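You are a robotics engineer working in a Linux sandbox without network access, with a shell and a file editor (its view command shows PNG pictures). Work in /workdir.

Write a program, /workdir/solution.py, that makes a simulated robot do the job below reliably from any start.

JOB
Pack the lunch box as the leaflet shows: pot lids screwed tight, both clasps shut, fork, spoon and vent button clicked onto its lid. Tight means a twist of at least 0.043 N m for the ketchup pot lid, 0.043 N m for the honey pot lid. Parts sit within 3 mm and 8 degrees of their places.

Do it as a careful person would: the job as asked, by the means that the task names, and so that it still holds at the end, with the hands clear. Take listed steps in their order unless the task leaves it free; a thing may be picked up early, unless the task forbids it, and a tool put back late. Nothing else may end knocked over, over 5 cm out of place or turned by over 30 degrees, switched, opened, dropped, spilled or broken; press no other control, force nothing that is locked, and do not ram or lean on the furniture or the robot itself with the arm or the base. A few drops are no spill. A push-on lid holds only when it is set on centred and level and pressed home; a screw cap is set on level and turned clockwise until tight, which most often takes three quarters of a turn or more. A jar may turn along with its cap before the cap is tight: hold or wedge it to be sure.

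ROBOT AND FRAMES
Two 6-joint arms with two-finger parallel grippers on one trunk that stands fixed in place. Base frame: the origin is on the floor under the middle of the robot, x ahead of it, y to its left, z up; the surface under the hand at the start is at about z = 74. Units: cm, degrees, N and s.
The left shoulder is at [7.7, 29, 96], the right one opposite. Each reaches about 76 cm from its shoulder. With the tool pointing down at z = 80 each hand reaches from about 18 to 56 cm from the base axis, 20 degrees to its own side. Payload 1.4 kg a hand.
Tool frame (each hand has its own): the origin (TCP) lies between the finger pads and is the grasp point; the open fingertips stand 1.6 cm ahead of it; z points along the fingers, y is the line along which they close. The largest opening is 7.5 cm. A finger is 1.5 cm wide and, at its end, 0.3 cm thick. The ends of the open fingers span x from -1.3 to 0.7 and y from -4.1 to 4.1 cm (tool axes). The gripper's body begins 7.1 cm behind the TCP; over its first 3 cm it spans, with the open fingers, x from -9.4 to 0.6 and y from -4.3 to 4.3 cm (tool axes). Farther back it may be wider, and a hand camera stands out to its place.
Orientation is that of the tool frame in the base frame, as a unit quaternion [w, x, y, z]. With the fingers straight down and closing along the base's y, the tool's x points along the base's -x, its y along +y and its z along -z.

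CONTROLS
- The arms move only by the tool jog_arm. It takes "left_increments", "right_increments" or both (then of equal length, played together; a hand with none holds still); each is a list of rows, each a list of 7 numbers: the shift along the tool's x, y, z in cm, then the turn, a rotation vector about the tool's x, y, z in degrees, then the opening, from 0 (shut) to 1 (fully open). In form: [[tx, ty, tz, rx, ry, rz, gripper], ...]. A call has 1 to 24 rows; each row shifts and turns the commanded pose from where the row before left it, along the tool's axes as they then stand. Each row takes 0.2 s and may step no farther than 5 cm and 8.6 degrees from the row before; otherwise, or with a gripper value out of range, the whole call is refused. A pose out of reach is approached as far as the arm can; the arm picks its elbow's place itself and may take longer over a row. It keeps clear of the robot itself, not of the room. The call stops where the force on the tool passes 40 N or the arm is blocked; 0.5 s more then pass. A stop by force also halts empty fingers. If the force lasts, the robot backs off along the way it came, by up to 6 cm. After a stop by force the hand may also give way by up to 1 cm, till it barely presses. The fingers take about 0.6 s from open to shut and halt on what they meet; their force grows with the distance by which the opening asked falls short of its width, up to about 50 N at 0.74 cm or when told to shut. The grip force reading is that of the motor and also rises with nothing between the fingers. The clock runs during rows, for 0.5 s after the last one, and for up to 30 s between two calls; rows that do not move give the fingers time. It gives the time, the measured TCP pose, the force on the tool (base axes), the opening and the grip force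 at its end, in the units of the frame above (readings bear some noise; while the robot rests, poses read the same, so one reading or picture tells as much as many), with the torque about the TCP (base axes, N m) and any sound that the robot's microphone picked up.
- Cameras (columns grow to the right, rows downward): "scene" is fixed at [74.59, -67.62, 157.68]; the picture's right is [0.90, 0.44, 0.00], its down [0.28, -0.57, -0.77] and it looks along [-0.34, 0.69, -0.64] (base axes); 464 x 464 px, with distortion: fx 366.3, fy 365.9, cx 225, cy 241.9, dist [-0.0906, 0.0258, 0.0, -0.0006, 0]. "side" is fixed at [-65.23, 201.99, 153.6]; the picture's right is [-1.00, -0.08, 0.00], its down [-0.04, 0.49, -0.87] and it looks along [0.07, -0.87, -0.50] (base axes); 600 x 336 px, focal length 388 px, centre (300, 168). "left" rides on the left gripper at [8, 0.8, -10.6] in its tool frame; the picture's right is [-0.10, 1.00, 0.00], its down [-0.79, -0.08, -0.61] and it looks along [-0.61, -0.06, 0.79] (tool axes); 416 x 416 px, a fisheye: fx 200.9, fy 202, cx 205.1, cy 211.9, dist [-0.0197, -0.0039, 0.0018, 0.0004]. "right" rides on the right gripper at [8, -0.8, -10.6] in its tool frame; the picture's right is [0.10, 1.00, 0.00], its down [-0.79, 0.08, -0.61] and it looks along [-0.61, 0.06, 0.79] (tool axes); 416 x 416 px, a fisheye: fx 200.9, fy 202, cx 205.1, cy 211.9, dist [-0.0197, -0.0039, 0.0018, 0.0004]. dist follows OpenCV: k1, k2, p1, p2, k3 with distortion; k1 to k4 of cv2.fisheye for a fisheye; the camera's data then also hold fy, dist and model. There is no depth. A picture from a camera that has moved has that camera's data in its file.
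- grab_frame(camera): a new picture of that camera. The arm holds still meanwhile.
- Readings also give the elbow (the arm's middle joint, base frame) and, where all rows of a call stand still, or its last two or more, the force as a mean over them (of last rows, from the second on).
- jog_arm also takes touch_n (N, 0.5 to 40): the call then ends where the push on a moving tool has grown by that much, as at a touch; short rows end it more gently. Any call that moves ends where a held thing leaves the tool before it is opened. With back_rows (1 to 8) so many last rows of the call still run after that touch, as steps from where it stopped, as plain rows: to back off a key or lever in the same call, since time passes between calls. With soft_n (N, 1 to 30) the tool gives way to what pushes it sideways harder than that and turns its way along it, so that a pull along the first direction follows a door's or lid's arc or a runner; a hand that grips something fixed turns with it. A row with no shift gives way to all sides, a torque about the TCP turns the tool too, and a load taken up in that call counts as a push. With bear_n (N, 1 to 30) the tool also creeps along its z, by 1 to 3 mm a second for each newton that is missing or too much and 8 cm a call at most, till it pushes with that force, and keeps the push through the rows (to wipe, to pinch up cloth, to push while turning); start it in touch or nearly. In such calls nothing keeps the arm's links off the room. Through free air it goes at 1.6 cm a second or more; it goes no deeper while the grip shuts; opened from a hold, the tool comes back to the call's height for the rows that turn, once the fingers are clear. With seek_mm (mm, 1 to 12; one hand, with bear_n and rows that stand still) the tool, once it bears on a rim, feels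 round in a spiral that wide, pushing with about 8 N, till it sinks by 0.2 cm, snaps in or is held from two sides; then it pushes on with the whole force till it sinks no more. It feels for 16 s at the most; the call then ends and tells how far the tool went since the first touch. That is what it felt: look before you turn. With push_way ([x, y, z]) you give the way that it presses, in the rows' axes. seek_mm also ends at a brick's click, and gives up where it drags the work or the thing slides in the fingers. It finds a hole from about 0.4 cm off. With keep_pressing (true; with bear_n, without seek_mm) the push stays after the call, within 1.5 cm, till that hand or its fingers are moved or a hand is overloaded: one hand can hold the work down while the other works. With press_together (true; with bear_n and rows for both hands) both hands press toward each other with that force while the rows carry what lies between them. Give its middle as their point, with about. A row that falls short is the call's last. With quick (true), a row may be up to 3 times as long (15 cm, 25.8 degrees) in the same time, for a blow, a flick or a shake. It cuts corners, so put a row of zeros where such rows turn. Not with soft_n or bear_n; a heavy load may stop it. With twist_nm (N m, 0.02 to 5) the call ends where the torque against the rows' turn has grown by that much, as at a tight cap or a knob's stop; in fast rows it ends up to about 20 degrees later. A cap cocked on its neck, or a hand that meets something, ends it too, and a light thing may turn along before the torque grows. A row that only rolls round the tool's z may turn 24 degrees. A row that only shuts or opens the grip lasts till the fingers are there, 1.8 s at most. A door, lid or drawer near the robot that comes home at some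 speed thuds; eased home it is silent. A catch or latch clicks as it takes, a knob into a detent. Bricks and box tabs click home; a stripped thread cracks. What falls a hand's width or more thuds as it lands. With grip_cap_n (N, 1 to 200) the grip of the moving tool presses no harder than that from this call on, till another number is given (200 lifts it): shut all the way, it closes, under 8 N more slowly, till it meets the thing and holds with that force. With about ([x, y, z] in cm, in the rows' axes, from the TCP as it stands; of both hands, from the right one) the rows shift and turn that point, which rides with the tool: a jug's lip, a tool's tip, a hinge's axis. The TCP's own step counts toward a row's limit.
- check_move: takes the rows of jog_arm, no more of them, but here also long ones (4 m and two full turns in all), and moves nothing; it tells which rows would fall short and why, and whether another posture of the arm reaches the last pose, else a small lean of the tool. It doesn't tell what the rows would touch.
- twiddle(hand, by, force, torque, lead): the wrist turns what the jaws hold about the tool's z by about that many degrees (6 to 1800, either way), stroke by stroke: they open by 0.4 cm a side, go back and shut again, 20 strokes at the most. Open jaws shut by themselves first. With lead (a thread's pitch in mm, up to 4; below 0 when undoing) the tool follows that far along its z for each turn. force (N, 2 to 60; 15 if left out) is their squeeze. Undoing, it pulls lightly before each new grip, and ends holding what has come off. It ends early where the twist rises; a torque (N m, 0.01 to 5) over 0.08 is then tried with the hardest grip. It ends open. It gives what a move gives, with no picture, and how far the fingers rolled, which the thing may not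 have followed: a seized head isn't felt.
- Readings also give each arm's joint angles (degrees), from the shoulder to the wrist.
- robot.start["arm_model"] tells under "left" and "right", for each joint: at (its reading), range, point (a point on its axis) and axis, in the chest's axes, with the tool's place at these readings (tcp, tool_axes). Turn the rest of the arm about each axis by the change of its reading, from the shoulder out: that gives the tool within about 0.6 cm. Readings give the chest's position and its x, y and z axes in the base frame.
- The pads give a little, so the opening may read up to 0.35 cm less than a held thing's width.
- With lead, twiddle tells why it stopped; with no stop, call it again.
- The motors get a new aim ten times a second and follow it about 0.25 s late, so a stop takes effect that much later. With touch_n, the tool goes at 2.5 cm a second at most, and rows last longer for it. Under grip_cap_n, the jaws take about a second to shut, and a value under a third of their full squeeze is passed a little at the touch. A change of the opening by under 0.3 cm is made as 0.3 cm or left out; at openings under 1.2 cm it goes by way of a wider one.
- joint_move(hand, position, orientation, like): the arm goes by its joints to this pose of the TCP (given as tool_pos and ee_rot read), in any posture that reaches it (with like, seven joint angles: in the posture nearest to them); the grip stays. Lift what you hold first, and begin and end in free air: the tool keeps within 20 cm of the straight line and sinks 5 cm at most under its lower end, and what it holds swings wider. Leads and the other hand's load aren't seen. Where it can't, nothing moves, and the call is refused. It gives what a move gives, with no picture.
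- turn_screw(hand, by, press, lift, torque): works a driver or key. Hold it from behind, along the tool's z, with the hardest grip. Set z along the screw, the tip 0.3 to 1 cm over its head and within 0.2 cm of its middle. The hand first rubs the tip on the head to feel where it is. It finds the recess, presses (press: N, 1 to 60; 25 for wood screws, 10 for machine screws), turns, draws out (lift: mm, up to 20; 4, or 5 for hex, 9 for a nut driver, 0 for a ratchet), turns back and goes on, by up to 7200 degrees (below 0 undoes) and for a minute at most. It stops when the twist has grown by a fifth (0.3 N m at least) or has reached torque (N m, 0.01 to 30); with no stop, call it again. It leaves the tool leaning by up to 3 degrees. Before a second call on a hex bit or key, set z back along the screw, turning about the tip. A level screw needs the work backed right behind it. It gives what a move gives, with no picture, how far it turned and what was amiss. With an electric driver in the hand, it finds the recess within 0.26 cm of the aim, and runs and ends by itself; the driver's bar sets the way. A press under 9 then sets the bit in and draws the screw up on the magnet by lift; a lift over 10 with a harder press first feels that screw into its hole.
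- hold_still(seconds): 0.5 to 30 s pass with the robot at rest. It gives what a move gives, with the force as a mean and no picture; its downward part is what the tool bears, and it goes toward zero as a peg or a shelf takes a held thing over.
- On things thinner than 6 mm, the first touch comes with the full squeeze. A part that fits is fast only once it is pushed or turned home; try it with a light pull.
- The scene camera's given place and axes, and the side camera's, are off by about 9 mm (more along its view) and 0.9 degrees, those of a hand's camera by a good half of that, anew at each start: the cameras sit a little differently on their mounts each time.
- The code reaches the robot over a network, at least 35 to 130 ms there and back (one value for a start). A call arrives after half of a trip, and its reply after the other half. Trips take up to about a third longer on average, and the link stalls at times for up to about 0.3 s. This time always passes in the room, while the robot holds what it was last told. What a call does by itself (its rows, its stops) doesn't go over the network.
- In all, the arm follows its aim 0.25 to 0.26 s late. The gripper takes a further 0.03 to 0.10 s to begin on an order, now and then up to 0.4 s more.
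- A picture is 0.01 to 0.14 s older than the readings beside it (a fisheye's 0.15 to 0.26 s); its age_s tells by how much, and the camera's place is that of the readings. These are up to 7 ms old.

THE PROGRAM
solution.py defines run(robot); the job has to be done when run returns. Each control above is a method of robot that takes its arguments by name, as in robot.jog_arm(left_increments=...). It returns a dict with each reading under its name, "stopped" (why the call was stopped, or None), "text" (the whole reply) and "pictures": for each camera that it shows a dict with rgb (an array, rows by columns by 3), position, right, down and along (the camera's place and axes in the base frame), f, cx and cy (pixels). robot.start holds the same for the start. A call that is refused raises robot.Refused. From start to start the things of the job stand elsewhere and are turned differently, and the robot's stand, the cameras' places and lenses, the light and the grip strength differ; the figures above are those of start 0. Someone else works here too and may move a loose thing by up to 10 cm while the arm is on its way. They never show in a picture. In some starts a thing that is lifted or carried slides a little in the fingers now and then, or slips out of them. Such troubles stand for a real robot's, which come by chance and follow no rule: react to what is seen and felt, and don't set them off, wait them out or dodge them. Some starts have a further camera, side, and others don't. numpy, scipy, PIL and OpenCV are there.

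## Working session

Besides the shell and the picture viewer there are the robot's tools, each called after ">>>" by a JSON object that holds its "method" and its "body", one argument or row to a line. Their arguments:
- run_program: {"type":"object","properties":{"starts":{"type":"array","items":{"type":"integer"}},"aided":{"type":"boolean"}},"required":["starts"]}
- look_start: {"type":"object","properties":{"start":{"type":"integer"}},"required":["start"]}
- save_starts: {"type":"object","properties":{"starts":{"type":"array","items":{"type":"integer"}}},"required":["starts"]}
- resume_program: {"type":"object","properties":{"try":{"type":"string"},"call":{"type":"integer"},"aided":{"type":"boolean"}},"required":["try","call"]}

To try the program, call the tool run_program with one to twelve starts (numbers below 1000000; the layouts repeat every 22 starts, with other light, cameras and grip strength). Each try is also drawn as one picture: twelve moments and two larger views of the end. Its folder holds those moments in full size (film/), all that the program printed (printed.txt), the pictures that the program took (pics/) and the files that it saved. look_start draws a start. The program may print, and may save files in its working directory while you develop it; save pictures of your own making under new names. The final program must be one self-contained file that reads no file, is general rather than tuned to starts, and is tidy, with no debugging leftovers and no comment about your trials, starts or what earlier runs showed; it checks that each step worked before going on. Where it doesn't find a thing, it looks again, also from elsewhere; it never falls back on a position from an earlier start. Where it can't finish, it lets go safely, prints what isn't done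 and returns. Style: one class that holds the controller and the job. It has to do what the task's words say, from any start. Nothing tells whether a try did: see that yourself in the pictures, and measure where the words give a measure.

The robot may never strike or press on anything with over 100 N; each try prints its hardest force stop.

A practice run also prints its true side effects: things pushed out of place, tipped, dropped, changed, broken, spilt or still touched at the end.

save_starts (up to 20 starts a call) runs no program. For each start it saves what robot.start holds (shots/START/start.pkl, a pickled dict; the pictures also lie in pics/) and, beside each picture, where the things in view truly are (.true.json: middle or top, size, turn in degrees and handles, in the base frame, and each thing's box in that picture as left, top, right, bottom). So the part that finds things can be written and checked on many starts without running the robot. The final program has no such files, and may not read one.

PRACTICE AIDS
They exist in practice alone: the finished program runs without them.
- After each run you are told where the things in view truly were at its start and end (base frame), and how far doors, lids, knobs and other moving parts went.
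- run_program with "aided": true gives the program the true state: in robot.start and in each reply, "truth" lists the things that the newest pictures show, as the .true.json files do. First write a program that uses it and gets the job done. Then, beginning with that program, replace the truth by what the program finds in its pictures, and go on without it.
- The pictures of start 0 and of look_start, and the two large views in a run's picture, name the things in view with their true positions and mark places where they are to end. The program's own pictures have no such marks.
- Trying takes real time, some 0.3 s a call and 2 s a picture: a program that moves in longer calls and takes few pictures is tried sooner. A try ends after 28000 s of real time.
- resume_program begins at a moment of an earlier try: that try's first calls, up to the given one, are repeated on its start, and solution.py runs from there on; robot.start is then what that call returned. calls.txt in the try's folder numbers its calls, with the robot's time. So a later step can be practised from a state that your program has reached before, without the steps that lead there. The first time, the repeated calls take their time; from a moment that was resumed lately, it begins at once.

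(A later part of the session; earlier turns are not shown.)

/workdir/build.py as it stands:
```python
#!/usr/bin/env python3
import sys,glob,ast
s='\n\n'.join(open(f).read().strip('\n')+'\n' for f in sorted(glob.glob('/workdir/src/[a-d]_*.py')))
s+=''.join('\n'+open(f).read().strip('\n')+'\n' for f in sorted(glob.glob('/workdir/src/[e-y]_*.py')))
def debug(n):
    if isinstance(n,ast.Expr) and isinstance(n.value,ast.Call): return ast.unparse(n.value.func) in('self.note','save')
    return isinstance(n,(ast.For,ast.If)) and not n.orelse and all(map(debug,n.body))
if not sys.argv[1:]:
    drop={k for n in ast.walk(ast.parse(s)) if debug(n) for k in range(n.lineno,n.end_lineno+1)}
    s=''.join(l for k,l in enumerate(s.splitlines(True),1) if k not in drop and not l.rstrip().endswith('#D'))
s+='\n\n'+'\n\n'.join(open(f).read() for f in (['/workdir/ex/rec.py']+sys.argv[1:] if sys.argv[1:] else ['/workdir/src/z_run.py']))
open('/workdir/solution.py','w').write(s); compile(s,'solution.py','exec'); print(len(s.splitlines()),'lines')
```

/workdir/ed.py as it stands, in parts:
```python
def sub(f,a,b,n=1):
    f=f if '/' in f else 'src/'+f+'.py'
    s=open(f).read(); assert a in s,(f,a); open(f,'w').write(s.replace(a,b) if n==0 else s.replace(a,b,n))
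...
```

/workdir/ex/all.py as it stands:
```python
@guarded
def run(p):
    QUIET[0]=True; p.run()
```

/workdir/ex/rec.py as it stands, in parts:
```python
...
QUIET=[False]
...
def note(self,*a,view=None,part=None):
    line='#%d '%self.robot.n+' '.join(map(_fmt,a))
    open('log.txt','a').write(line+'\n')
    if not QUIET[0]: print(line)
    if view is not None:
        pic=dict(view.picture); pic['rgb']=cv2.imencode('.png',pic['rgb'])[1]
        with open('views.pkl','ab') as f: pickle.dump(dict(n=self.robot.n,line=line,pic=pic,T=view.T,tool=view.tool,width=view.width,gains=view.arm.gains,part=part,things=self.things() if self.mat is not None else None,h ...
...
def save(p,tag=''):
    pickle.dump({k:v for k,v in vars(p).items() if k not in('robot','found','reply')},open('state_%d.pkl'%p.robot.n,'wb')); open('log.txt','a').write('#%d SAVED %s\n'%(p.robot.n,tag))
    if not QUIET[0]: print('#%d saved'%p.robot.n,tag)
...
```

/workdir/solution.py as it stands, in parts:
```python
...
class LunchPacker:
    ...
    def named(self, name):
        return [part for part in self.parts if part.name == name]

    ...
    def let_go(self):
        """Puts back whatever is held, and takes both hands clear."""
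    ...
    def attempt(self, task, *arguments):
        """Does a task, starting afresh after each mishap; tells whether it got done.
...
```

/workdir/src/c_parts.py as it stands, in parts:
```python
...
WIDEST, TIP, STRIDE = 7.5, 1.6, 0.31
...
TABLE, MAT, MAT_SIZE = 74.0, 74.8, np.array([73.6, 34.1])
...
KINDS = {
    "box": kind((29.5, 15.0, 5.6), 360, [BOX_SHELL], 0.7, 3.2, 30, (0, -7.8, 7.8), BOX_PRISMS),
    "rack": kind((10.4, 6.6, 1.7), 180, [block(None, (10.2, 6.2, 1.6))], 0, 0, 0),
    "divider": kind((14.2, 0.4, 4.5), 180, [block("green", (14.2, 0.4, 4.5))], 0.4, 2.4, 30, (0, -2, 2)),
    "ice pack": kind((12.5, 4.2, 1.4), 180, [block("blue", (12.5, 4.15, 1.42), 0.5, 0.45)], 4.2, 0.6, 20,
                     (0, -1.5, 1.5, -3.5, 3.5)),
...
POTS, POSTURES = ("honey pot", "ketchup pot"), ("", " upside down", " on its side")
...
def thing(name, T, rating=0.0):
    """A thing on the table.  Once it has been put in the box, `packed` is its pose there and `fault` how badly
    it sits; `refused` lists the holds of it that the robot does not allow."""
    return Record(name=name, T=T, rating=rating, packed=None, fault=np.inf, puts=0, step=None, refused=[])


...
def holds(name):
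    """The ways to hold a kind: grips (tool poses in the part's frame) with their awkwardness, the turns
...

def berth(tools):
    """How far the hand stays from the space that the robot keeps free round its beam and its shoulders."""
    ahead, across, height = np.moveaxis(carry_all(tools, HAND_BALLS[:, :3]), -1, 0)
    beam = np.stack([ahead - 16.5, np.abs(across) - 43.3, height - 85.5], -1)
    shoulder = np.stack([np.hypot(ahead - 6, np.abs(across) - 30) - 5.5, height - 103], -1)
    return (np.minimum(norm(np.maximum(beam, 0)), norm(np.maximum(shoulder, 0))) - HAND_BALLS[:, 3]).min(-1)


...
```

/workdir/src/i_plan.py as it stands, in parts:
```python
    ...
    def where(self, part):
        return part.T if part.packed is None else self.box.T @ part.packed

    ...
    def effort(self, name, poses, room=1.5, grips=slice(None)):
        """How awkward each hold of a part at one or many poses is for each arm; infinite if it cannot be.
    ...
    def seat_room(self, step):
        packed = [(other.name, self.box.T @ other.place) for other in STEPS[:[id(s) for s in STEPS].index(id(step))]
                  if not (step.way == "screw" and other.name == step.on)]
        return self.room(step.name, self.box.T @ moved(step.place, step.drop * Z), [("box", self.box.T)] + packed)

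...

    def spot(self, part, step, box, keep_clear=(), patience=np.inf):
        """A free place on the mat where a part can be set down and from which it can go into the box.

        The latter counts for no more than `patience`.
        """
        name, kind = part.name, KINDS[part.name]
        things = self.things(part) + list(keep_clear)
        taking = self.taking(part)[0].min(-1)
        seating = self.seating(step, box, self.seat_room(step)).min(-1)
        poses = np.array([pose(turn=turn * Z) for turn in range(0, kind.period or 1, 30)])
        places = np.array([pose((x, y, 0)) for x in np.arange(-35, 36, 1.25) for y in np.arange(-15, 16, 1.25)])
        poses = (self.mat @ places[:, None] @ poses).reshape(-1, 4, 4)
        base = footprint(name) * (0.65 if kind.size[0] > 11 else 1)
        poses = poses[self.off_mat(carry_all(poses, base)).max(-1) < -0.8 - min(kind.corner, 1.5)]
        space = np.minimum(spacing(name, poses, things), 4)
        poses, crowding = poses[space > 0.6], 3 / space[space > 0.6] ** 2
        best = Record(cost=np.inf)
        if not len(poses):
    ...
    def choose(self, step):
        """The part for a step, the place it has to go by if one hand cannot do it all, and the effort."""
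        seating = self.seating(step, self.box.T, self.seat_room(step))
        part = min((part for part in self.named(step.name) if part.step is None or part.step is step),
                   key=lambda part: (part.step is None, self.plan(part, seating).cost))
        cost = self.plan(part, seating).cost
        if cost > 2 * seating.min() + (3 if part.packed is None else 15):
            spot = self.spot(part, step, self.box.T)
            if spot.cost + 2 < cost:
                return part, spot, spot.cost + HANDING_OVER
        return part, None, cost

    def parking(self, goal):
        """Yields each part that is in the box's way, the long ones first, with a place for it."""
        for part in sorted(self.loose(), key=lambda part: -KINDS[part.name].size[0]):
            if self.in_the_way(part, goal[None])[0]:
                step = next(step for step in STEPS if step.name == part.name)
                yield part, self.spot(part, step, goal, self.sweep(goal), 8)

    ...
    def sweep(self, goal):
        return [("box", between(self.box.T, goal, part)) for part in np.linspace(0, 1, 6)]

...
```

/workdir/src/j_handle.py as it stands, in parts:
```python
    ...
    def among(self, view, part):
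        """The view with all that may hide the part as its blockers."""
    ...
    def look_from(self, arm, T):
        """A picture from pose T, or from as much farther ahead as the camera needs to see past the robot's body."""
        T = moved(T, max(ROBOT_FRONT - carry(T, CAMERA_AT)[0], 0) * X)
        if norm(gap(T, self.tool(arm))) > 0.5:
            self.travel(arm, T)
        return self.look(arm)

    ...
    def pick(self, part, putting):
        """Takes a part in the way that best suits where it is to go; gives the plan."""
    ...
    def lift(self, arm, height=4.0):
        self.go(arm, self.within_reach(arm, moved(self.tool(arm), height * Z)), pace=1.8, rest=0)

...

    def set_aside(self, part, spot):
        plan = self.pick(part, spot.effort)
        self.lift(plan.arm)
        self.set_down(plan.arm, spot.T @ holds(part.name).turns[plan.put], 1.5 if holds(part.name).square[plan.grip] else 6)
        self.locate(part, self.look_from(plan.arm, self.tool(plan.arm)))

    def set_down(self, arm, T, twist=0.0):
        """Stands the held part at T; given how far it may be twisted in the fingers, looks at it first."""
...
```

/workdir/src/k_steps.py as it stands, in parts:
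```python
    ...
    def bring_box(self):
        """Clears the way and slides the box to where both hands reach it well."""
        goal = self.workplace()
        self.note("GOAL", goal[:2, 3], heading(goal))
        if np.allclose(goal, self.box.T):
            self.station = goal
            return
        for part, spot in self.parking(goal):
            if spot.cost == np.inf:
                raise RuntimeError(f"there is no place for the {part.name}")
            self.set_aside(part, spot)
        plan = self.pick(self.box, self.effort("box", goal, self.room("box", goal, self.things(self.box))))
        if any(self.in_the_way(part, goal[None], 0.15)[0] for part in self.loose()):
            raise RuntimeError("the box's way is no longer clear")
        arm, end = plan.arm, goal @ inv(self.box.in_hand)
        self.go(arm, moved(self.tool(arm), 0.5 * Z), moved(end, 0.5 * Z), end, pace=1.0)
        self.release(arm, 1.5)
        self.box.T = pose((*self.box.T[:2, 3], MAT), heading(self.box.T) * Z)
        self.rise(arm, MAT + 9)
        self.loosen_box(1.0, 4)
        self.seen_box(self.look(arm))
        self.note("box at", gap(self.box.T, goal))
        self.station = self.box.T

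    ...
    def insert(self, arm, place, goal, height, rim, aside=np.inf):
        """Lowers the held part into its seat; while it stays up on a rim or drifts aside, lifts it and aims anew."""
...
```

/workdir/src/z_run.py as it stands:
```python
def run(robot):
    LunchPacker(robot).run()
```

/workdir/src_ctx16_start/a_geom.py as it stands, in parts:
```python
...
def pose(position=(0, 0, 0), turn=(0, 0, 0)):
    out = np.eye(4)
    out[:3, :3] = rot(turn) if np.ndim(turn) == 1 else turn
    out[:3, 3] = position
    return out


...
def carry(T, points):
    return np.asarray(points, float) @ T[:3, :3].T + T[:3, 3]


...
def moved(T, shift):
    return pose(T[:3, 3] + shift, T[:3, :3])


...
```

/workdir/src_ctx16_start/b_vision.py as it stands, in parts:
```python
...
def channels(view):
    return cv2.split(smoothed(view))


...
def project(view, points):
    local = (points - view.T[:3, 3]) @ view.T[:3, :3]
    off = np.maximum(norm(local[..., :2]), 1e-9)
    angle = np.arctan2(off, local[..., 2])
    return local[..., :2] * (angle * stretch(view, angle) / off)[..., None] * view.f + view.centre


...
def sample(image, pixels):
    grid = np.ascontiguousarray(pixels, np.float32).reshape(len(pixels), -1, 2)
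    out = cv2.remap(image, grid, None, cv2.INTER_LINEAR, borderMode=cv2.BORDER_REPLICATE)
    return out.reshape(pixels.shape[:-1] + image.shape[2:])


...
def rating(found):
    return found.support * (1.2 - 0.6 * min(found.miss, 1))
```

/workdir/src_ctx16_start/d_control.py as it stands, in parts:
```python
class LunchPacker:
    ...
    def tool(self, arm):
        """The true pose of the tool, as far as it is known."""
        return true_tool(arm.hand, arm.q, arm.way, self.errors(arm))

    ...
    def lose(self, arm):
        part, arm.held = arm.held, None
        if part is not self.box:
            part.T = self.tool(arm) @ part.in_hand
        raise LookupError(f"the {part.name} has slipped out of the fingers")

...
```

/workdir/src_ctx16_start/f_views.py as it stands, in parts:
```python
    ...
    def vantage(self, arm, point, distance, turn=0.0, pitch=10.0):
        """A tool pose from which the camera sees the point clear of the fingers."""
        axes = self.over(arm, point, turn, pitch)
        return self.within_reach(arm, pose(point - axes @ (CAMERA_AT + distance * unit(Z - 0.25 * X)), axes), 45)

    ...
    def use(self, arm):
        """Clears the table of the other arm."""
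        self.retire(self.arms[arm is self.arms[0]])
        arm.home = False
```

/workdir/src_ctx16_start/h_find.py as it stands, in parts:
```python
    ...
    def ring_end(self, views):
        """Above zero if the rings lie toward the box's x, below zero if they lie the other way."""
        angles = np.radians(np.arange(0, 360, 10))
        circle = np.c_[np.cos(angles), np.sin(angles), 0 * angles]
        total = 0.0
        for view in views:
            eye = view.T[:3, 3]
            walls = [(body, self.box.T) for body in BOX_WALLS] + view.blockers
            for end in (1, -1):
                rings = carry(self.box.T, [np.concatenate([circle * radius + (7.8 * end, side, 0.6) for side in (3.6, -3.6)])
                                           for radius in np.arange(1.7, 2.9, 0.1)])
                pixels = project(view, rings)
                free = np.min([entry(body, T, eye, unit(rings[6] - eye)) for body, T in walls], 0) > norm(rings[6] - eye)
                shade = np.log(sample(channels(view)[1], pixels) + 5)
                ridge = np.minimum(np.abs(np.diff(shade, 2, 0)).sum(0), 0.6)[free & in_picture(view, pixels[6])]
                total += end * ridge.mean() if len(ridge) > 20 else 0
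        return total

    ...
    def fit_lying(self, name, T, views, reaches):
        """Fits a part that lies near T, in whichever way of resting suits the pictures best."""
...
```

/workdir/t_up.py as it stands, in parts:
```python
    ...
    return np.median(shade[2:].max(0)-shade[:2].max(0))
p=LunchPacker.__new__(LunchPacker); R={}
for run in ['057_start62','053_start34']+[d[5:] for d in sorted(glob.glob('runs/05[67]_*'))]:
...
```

```bash
cd /workdir && cp -r src src_ctx17_start && sed -i 's/^p=LunchPacker.__new__(LunchPacker); R={}/R={}/' t_up.py && ./build.py ex/all.py && cat dev2.py && time python3 t_up.py 2>&1 | tail -8
```

```text
2320 lines
from dev import *
NEEDED=[s.name for s in STEPS]
def packer(start,robot=None):
    s=''.join(open(f).read().strip('\n')+'\n\n' for f in sorted(glob.glob('/workdir/src/[d-y]_*.py')))
    import dev
    exec(compile(s,'cls','exec'),vars(dev))
    return dev.LunchPacker(robot or Record(start=start))
def logviews(p,run,s):
    L=pickle.load(open(f'{run}/log.pkl','rb')); st=pickle.load(open(f'shots/{s}/start.pkl','rb')); cmd={h:toolpose(st,h) for h in SIDE}; out=[]
    for e in L:
        if e[0]=='jog':
            for r in e[2]: cmd[e[1]]=cmd[e[1]]@pose(r[:3],r[3:6])
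        elif e[0]=='pic' and e[1] in SIDE:
            arm=p.arms[list(SIDE).index(e[1])]; p.read(e[3]); arm.aim=inverse(e[1],cmd[e[1]])
            if arm.aim is None or np.abs(arm.aim-arm.q).max()>3: arm.aim=arm.q
            p.robot=Record(grab_frame=lambda camera:e[2]); out.append(p.look(arm))
    return out
def unpack(d):
    v=make_view(d['pic'],d['T']); v.tool=d['tool']; v.width=d['width']; v.blockers=[(b,v.tool) for b in gripper(round(v.width,1))]; return v
def zoom(v,P,size,sc=8,items=(),pts=(),gam=.8,n=420):
    """a pinhole picture looking at P, upright, `size` cm wide"""
    e=v.T[:3,3]; f=unit(np.array(P,float)-e); r=unit(np.cross(f,Z)); d=np.cross(f,r); k=size/n
    i,j=np.meshgrid(np.arange(n)-n/2,np.arange(n)-n/2); G=np.array(P)+i[...,None]*k*r+j[...,None]*k*d
    im=cv2.remap(v.picture['rgb'].astype(np.float32),project(v,G).astype(np.float32),None,cv2.INTER_LANCZOS4); im=np.ascontiguousarray((255*(im/255).clip(0,1)**gam).astype(np.uint8)[...,::-1])
    D=norm(np.array(P)-e)
    def px(Q): Q=np.array(Q,float)-e; return np.c_[Q@r,Q@d]/(Q@f)[:,None]*D/k+n/2
    for bodies,T in items:
        l=outline(v,bodies,T,spacing=1.5)
        if l is None: continue
        ee,w=find_edges(v,l,2)
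        for p,a,b in zip(px(l.points),ee,w): cv2.circle(im,tuple(np.int32(p*16)),16,(255,255,255) if b>.5 and abs(a)<1 else (0,0,0),-1,cv2.LINE_AA,4)
    for Q in pts:
        for p in px(Q): cv2.circle(im,tuple(np.int32(p*16)),20,(0,255,255),-1,cv2.LINE_AA,4)
    return im
def loadcalls(run):
    f=open(f'{run}/calls.pkl','rb'); out=[]
    while True:
        try: out.append(pickle.load(f))
        except EOFError: return out
def runpic(run,n,cam):
    d=json.load(open(f'{run}/pics/{n:03d}_{cam}.json')); d['rgb']=cv2.imread(f'{run}/pics/{n:03d}_{cam}.png')[...,::-1]; return d
def rundir(s): return sorted(glob.glob(f'/workdir/runs/01[347]_start{s}'))[0]
def surveyed(s,run=None):
    """packer and its views from a logged run"""
    run=run or rundir(s); C=loadcalls(run); p=packer(C[0][2]); out=[]
    fs=[f for f in sorted(glob.glob(run+'/pics/*.png'),key=lambda f:int(os.path.basename(f).split('_')[0])) if not os.path.basename(f).startswith('000_')]
    for name,k,r in C[1:]:
        if name=='grab_frame':
            f=fs.pop(0); n,cam=os.path.basename(f)[:-4].split('_'); pic=runpic(run,int(n),cam)
            if cam in SIDE:
                p.robot=Record(grab_frame=lambda camera:{'pictures':{cam:pic}}); out.append(p.look(p.arms[list(SIDE).index(cam)]))
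        elif 'left_tool_pos' in r: p.read(r)
    return p,out
TN={'lunch box':'box','egg bread finger':'bread','pink snack cup':'pink cup','purple snack cup':'purple cup','cherry tomato':'tomato','round cheese':'cheese','lunch box lid':'box lid','lunch fork':'fork','lunch spoon':'spoon'}
def ready(s):
    p,V=surveyed(s); p.state,p.doubt,A,T=pickle.load(open(f'v/cal{s}.pkl','rb')); p.box=Record(name='box',T=T)
    for a,(m,g) in zip(p.arms,A): a.mount,a.gains=m,g
    for v in V: vars(v).update(vars(make_view(v.picture,v.T,v.arm.gains))); p.placed(v)
    return p,V
057_start62 934 [ 0.62  0.45  0.97 -0.07 -0.09]
053_start34 698 [0.6  0.94 0.59 0.03 0.03]
057_start62 934 [ 0.62  0.45  0.97 -0.07 -0.09]
ketchup pot 45 min [ 0.01  0.01  0.02 -0.03 -0.19] med [0.88 0.8  0.61 1.17 0.52] max [1.   0.88 0.79 1.61 0.94] up-side min [-0.01  0.17  0.18  0.18] up-down [-0.07 -0.06 -0.05 -0.05] rim [-0.03  0.01  0.17  0.22  0.42]
honey pot 36 min [0.65 0.59 0.42 0.24 0.02] med [0.86 0.78 0.6  0.38 0.18] max [0.95 0.88 0.76 0.51 0.41] up-side min [0.12 0.16 0.18 0.18] up-down [-0.11 -0.1  -0.09 -0.03] rim [0.24 0.29 0.3  0.31 0.33]
real	0m17.666s
user	0m16.208s
sys	0m0.910s
```

```bash
cd /workdir && cat src/e_see.py ex/rec.py ex/all.py mkr.sh vv.py
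```

```text
    # ------------------------------------------------------------ seeing

    def look(self, arm):
        picture = self.robot.grab_frame(camera=arm.hand)["pictures"][arm.hand]
        view = make_view(picture, np.eye(4), arm.gains)
        view.held = arm.held and (arm.held.name, arm.held.in_hand)
        view.arm, view.q, view.way, view.width = arm, arm.q.copy(), arm.way.copy(), arm.width
        return self.placed(view)

    def placed(self, view):
        """Gives a view its camera's pose, by the present calibration."""
        view.tool = true_tool(view.arm.hand, view.q, view.way, self.errors(view.arm))
        view.T = view.tool @ view.arm.mount
        view.blockers = own_body(view)
        if view.held:
            view.blockers += [(body, view.tool @ view.held[1]) for body in KINDS[view.held[0]].bodies]
        return view

    def fit_mount(self, arm, views):
        """Finds how the camera sits on the hand from where it sees the fingers."""
        built = nominal_mount(arm.hand)
        lever = shifted_origin(-built[:3, 3])
        sights = [(Record(**{**vars(view), "T": built, "blockers": []}), gripper(round(view.width, 1)))
                  for view in views]
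        found = fit(sights, np.eye(4), lever @ np.diag(MOUNT_SPREAD ** 2) @ lever.T, (16, 10, 6, 4, 3, 2, 2))
        arm.mount = inv(found.T) @ built
        return found

    def box_doubt(self, view):
        """How the unknowns shift the box in a view, and how far off it may therefore be seen."""
        lever = shifted_origin(self.box.T[:3, 3] - view.tool[:3, 3])
        slope = np.zeros((6, len(self.doubt)))
        slope[:, view.arm.slots] = -lever @ error_slopes(view.arm.hand, view.q, view.way)
        slope[:, -6:] = np.eye(6)
        return slope, slope @ self.doubt @ slope.T + lever @ np.diag(POSE_NOISE ** 2) @ lever.T

    def learn(self, view, found):
        """Lets a fit of the box improve both the arm's calibration and the box's pose."""
        slope, spread = self.box_doubt(view)
        gain = self.doubt @ slope.T @ np.linalg.inv(spread)
        step = gain @ gap(found.T, self.box.T)
        self.doubt -= gain @ (spread - found.cov) @ gain.T
        self.state += step[:-6]
        self.box.T = nudged(self.box.T, step[-6:])
import pickle,os,time,traceback
np.set_printoptions(precision=2,suppress=True,linewidth=200)
class Rec:
    """records calls for offline use"""
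    def __init__(s,robot): s._r=robot; s.start=robot.start; s.Refused=robot.Refused; s.n=0; s.f=open('calls.pkl','wb'); s.truth=robot.start.get('truth'); pickle.dump(('start',{},robot.start),s.f)
    def __getattr__(s,name):
        def call(**k):
            t=time.time(); r=getattr(s._r,name)(**k); s.n+=1; r['wall']=(t,time.time()-t)
            if r.get('truth'): s.truth=r['truth']
            snd=[l for l in r.get('text','').split('\n') if 'sound' in l.lower() or 'click' in l.lower() or 'thud' in l.lower() or 'out of reach' in l]
            if snd or r.get('stopped'): open('log.txt','a').write('#%d !! %s %s\n'%(s.n,snd,(r.get('stopped') or '')[:110]))
            pickle.dump((name,k,{a:b for a,b in r.items() if a!='pictures'}),s.f); s.f.flush(); return r
        return call
QUIET=[False]
def _fmt(a):
    if isinstance(a,np.ndarray): return '['+' '.join('%.2f'%x if abs(x)<10 else '%.1f'%x for x in a.ravel()).replace(' 0.',' .').replace('-0.','-.')+']'
    return '%.2f'%a if isinstance(a,(float,np.floating)) else str(a)
def note(self,*a,view=None,part=None):
    line='#%d '%self.robot.n+' '.join(map(_fmt,a))
    open('log.txt','a').write(line+'\n')
    if not QUIET[0]: print(line)
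    if view is not None:
        pic=dict(view.picture); pic['rgb']=cv2.imencode('.png',pic['rgb'])[1]
        with open('views.pkl','ab') as f: pickle.dump(dict(n=self.robot.n,line=line,pic=pic,T=view.T,tool=view.tool,width=view.width,gains=view.arm.gains,part=part,things=self.things() if self.mat is not None else None,held=view.held),f)
LunchPacker.note=note
def save(p,tag=''):
    pickle.dump({k:v for k,v in vars(p).items() if k not in('robot','found','reply')},open('state_%d.pkl'%p.robot.n,'wb')); open('log.txt','a').write('#%d SAVED %s\n'%(p.robot.n,tag))
    if not QUIET[0]: print('#%d saved'%p.robot.n,tag)
def load(p,run,n):
    vars(p).update(pickle.load(open('/workdir/runs/%s/state_%d.pkl'%(run,n),'rb'))); p.robot.n=n; [vars(p).pop(k,0) for k in ('screw','click')]
    vars(p.box).setdefault('refused',[]); [vars(a).setdefault('eased',False) for a in p.arms]
    p.steps=STEPS[len(STEPS)-len(p.steps):]
    for k in p.parts:
        vars(k).setdefault('refused',[]); vars(k).setdefault('fault',0 if k.packed is not None else np.inf); vars(k).setdefault('puts',0)
        if getattr(k,'step',None): k.step=next(s for s in STEPS if s.name==k.step.name and np.allclose(s.place,k.step.place,atol=.8))
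def true_local(p,name):
    """pose of a thing in the box frame, by the truth"""
    name={'purple cup':'purple','pink cup':'pink','box lid':'box lid'}.get(name,name); tr=p.robot.truth or []; b=[t for t in tr if t['name']=='lunch box']
    if not b: return 'no truth'
    B=pose(np.subtract(b[0]['centre'],(0,0,2.8)),b[0]['yaw']*Z)
    return [np.r_[carry(inv(B),t['centre'])[:2],t['foot_top_z'][0]-B[2,3],wrapped(t['yaw']-b[0]['yaw']),t['tilt']] for t in tr if name in t['name'] and ('lid' in name or 'lid' not in t['name']) and norm(carry(inv(B),t['centre'])[:2])<13]
def where(e): return ' < '.join('%s:%d'%(x.name,x.lineno) for x in traceback.extract_tb(e.__traceback__)[::-1][:5])
def guarded(f):
    def run(robot):
        robot=Rec(robot); p=LunchPacker(robot); t=time.time()
        try: f(p)
        except Exception as e:
            tb=traceback.extract_tb(e.__traceback__); open('log.txt','a').write('#%d EXC %r %s\n'%(robot.n,e,' < '.join('%s:%d'%(x.name,x.lineno) for x in tb[::-1][:6]))); print('EXC',repr(e)[:100])
        import resource; open('log.txt','a').write('wall %.0f cpu %.0f mem %d\n'%(time.time()-t,time.process_time(),resource.getrusage(0).ru_maxrss/1e3))
    return run
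@guarded
def run(p):
    QUIET[0]=True; p.run()
#!/bin/bash
# mkr.sh RUN N : build a resume program
sed "s/RUN/$1/; s/NN/$2/" ex/r.py > /tmp/r.py; ./build.py /tmp/r.py
"""vv.py RUN n.. : views noted at these call numbers, with the models drawn"""
from dev2 import *
run=sys.argv[1]; want=[int(a) for a in sys.argv[2:] if a.isdigit()]; Z_=[float(a[1:]) for a in sys.argv[2:] if a[0]=='z']; f=open(f'runs/{run}/views.pkl','rb'); ims=[]
while True:
    try: d=pickle.load(f)
    except EOFError: break
    if d['n'] not in want: continue
    d['pic']['rgb']=cv2.imdecode(d['pic']['rgb'],1); v=make_view(d['pic'],d['T'],d['gains']); v.blockers=[(b,d['tool']) for b in gripper(round(d['width'],1))]
    it=[(KINDS[d['part'][0]].bodies,d['part'][1])] if d['part'] else []
    if Z_: im=zoom(v,carry(d['part'][1],.5*Z),Z_[0],items=it if 'raw' not in sys.argv else [],n=400)
    else: im=cv2.resize(draw(v,it+[([BOX_SHELL],d['things'][0][1])],2),(500,500),interpolation=cv2.INTER_AREA)
    ims.append(label(im,d['line'][:28]))
sheet(ims,min(len(ims),4 if Z_ else 3))
```

```bash
cd /workdir && cat ed.py | head -20 && cat > /tmp/e.py <<'EOF'
import sys; sys.path.insert(0,'/workdir')
from ed import *
sub('c_parts','''def berth(tools):''','''def tipping(name, mouth):
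    """The grips by which a toppled pot's mouth can be raised the most, and the grips that they then have become."""
    square = np.flatnonzero(holds(name).square)
    axes = np.array(holds(name).grips)[square, :3, :3]
    rise = (mouth @ axes) @ axes[:, 2].T
    best = rise.max(1) > rise.max() - 0.01
    return square[best], square[rise.argmax(1)[best]]


def berth(tools):''')
sub('c_parts','''    it sits; `refused` lists the holds of it that the robot does not allow."""
    return Record(name=name, T=T, rating=rating, packed=None, fault=np.inf, puts=0, step=None, refused=[])''',
'''    it sits; `refused` lists the holds of it that the robot does not allow."""
    return Record(name=name, T=T, rating=rating, packed=None, fault=np.inf, puts=0, step=None, refused=[], fallen=False)''')
sub('d_control','''            part.T = self.tool(arm) @ part.in_hand
        raise''','''            part.T, part.fallen = self.tool(arm) @ part.in_hand, True
        raise''')
sub('i_plan','''    def spot(self, part, step, box, keep_clear=(), patience=np.inf):
        """A free place on the mat where a part can be set down and from which it can go into the box.

        The latter counts for no more than `patience`.
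        """
        name, kind = part.name, KINDS[part.name]
        things = self.things(part) + list(keep_clear)
        taking = self.taking(part)[0].min(-1)
        seating = self.seating(step, box, self.seat_room(step)).min(-1)
''','''    def spot(self, part, taking, seating, keep_clear=(), patience=np.inf):
        """A free place on the mat where a part can be set down, given the efforts of taking it now and of seating it later.

        The way on from there counts for no more than `patience`.
        """
        name, kind = part.name, KINDS[part.name]
        things = self.things(part) + list(keep_clear)
        taking, seating = taking.min(-1), seating.min(-1)
''')
sub('i_plan','spot = self.spot(part, step, self.box.T)','spot = self.spot(part, self.taking(part)[0], seating)')
sub('i_plan','''                yield part, self.spot(part, step, goal, self.sweep(goal), 8)''','''                seating = self.seating(step, goal, self.seat_room(step))
                yield part, self.spot(part, self.taking(part)[0], seating, self.sweep(goal), 8)''')
sub('k_steps','''            if spot.cost == np.inf:
                raise RuntimeError(f"there is no place for the {part.name}")
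''','')
sub('j_handle','''    def set_aside(self, part, spot):
''','''    def set_aside(self, part, spot):
        if spot.cost == np.inf:
            raise RuntimeError(f"there is no place for the {part.name}")
''')
open('/workdir/src/j_handle.py','a').write('''
    def rest_of(self, part, name):
        """Looks from close by how a pot has come to rest; gives the kind that it makes so."""
        T = self.where(part)
        arm = self.arms[int(T[1, 3] < 0)]
        self.use(arm)
        arm.opening = WIDEST
        views = [self.among(self.look_from(arm, self.vantage(arm, T[:3, 3], 19, turn)), part) for turn in (-25, 25)]
        fits = {name + posture: max((self.fit_lying(name + posture, pose(T[:3, 3], turn * Z), views, (16, 12, 8, 5, 3))
                                     for turn in range(0, KINDS[name + posture].period or 1, 30)), key=rating)
                for posture in POSTURES}
        rings = carry(fits[name].T, [CIRCLE * radius + 3.35 * Z for radius in (1.25, 1.4, 1.6, 1.7, 1.8)])
        shades = [np.log(sample(channels(view)[1], project(view, rings)) + 8) for view in views]
        rim = np.clip(max(np.median(shade[2:].max(0) - shade[:2].max(0)) for shade in shades), 0, 0.3)  # a bright rim shows the mouth
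        best = max(fits, key=lambda other: rating(fits[other]) + rim * (other == name))
        for view in views: self.note("posture", best, np.array([rating(found) for found in fits.values()]), rim, view=view, part=(best, fits[best].T))
        if fits[best].support < 0.6:
            raise LookupError(f"the {name} is not where it was")
        if best != name or part.packed is None:
            part.T, part.packed = fits[best].T, None
        return best

    def tip(self, part, mouth):
        """Tips a toppled pot so far toward its foot that it falls on by itself; one that lies badly for it is only moved."""
        taking, (first, last) = self.taking(part)[0], tipping(part.name, mouth)
        tipped, putting = np.full((2, *taking.shape), np.inf)
        tipped[:, last], putting[:, first] = taking[:, first], 0
        spot = self.spot(part, tipped, tipped)
        self.note("tip", part.name, spot.cost)
        if spot.cost > 40:
            return self.set_aside(part, self.spot(part, taking, putting))
        putting[:, first] = spot.effort[:, last]
        plan = self.pick(part, putting)
        self.lift(plan.arm)
        T = spot.T @ holds(part.name).tools[last[first == plan.grip][0], plan.put] @ part.in_hand
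        low = min(carry(T, body.points)[:, 2].min() for body in KINDS[part.name].bodies)
        self.set_down(plan.arm, moved(T, (MAT + 0.1 - low) * Z))

    def stand_up(self, part):
        """Sees to it that a pot that has fallen stands on its foot."""
        name = part.name
        for _ in range(6):
            try:
                part.name, part.refused = self.rest_of(part, name), []
                if part.name == name:
                    part.fallen = False
                    return
                self.tip(part, X if KINDS[part.name].period else -Z)
            finally:
                part.name, part.refused = name, []
        raise RuntimeError(f"the {name} does not stand up")
''')
sub('k_steps','''        while True:
            part, _, cost = self.choose(step)
''','''        for part in self.parts:
            if part.fallen and part.name in POTS:
                self.stand_up(part)
        while True:
            part, _, cost = self.choose(step)
''')
sub('h_find','''        angles = np.radians(np.arange(0, 360, 10))
        circle = np.c_[np.cos(angles), np.sin(angles), 0 * angles]
''','')
sub('h_find','circle * radius','CIRCLE * radius')
EOF
python3 /tmp/e.py; grep -n "^X, Y, Z\|^SIDE" src/a_geom.py; sed -n 1,30p src/a_geom.py; grep -n "def rating" -A6 src/b_vision.py
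```

```text
def sub(f,a,b,n=1):
    f=f if '/' in f else 'src/'+f+'.py'
    s=open(f).read(); assert a in s,(f,a); open(f,'w').write(s.replace(a,b) if n==0 else s.replace(a,b,n))
def cut(f,a,b,new):
    """replace from the start of a up to (not including) b"""
    f=f if '/' in f else 'src/'+f+'.py'
    s=open(f).read(); i=s.index(a); j=s.index(b,i+1) if b else len(s); open(f,'w').write(s[:i]+new+s[j:])
17:X, Y, Z = np.eye(3)
97:SIDE = {"left": 1, "right": -1}
"""Packs the lunch box as its leaflet shows.

Units are cm, degrees and N.  Poses are 4 x 4 matrices in the base frame.
"""
from functools import lru_cache
from types import SimpleNamespace as Record

import cv2
import numpy as np
from scipy.linalg import block_diag
from scipy.optimize import linear_sum_assignment, linprog
from scipy.spatial import ConvexHull
from scipy.spatial.transform import Rotation

# ---------------------------------------------------------------- poses

X, Y, Z = np.eye(3)


def rot(vector):
    """Rotation matrix of a rotation vector in degrees."""
    return cv2.Rodrigues(np.radians(np.asarray(vector, float)))[0]


def rotvec(matrix):
    return np.degrees(Rotation.from_matrix(matrix[:3, :3]).as_rotvec())


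def pose(position=(0, 0, 0), turn=(0, 0, 0)):
    out = np.eye(4)
315:def rating(found):
316-    return found.support * (1.2 - 0.6 * min(found.miss, 1))
```

```bash
cd /workdir && cat > /tmp/e.py <<'EOF'
import sys; sys.path.insert(0,'/workdir')
from ed import *
sub('a_geom','X, Y, Z = np.eye(3)\n','X, Y, Z = np.eye(3)\nCIRCLE = np.array([(np.cos(a), np.sin(a), 0) for a in np.radians(np.arange(0, 360, 10))])\n')
sub('j_handle','''        if fits[best].support < 0.6:
            raise LookupError(f"the {name} is not where it was")
        if best != name or part.packed is None:
            part.T, part.packed = fits[best].T, None
        return best
''','''        if part.packed is not None and (best == name or fits[best].support < 0.6):
            return name
        if fits[best].support < 0.6:
            raise LookupError(f"the {name} is not where it was")
        part.T, part.packed = fits[best].T, None
        return best
''')
sub('ex/rec.py',"vars(k).setdefault('puts',0)","vars(k).setdefault('puts',0); vars(k).setdefault('fallen',False)")
EOF
python3 /tmp/e.py
cat > ex/tip.py <<'EOF'
@guarded
def run(p):
    QUIET[0]=True; p.attempt(p.survey); save(p,'survey')
    for name,down in zip(POTS,(0,1)):
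        part=p.named(name)[0]
        p.attempt(p.tip,part,Z*-1)
        if down:
            part.name=p.rest_of(part,name)
            for _ in range(2):
                if part.name.endswith('side'):
                    p.tip(part,-X); part.name=name; part.name=p.rest_of(part,name)
            p.note('MADE',part.name); part.name=name
        save(p,'toppled')
        p.note('UP',name,p.attempt(p.stand_up,part))
    p.let_go()
EOF
./build.py ex/tip.py && python3 - <<'EOF'
from solution import *
for n,m in (('honey pot',-Z),('honey pot on its side',X),('honey pot upside down',-Z)): print(n,tipping(n,m))
EOF
```

```text
2395 lines
honey pot (array([0, 8]), array([8, 0]))
honey pot on its side (array([ 0, 17]), array([8, 0]))
honey pot upside down (array([0, 8]), array([8, 0]))
```

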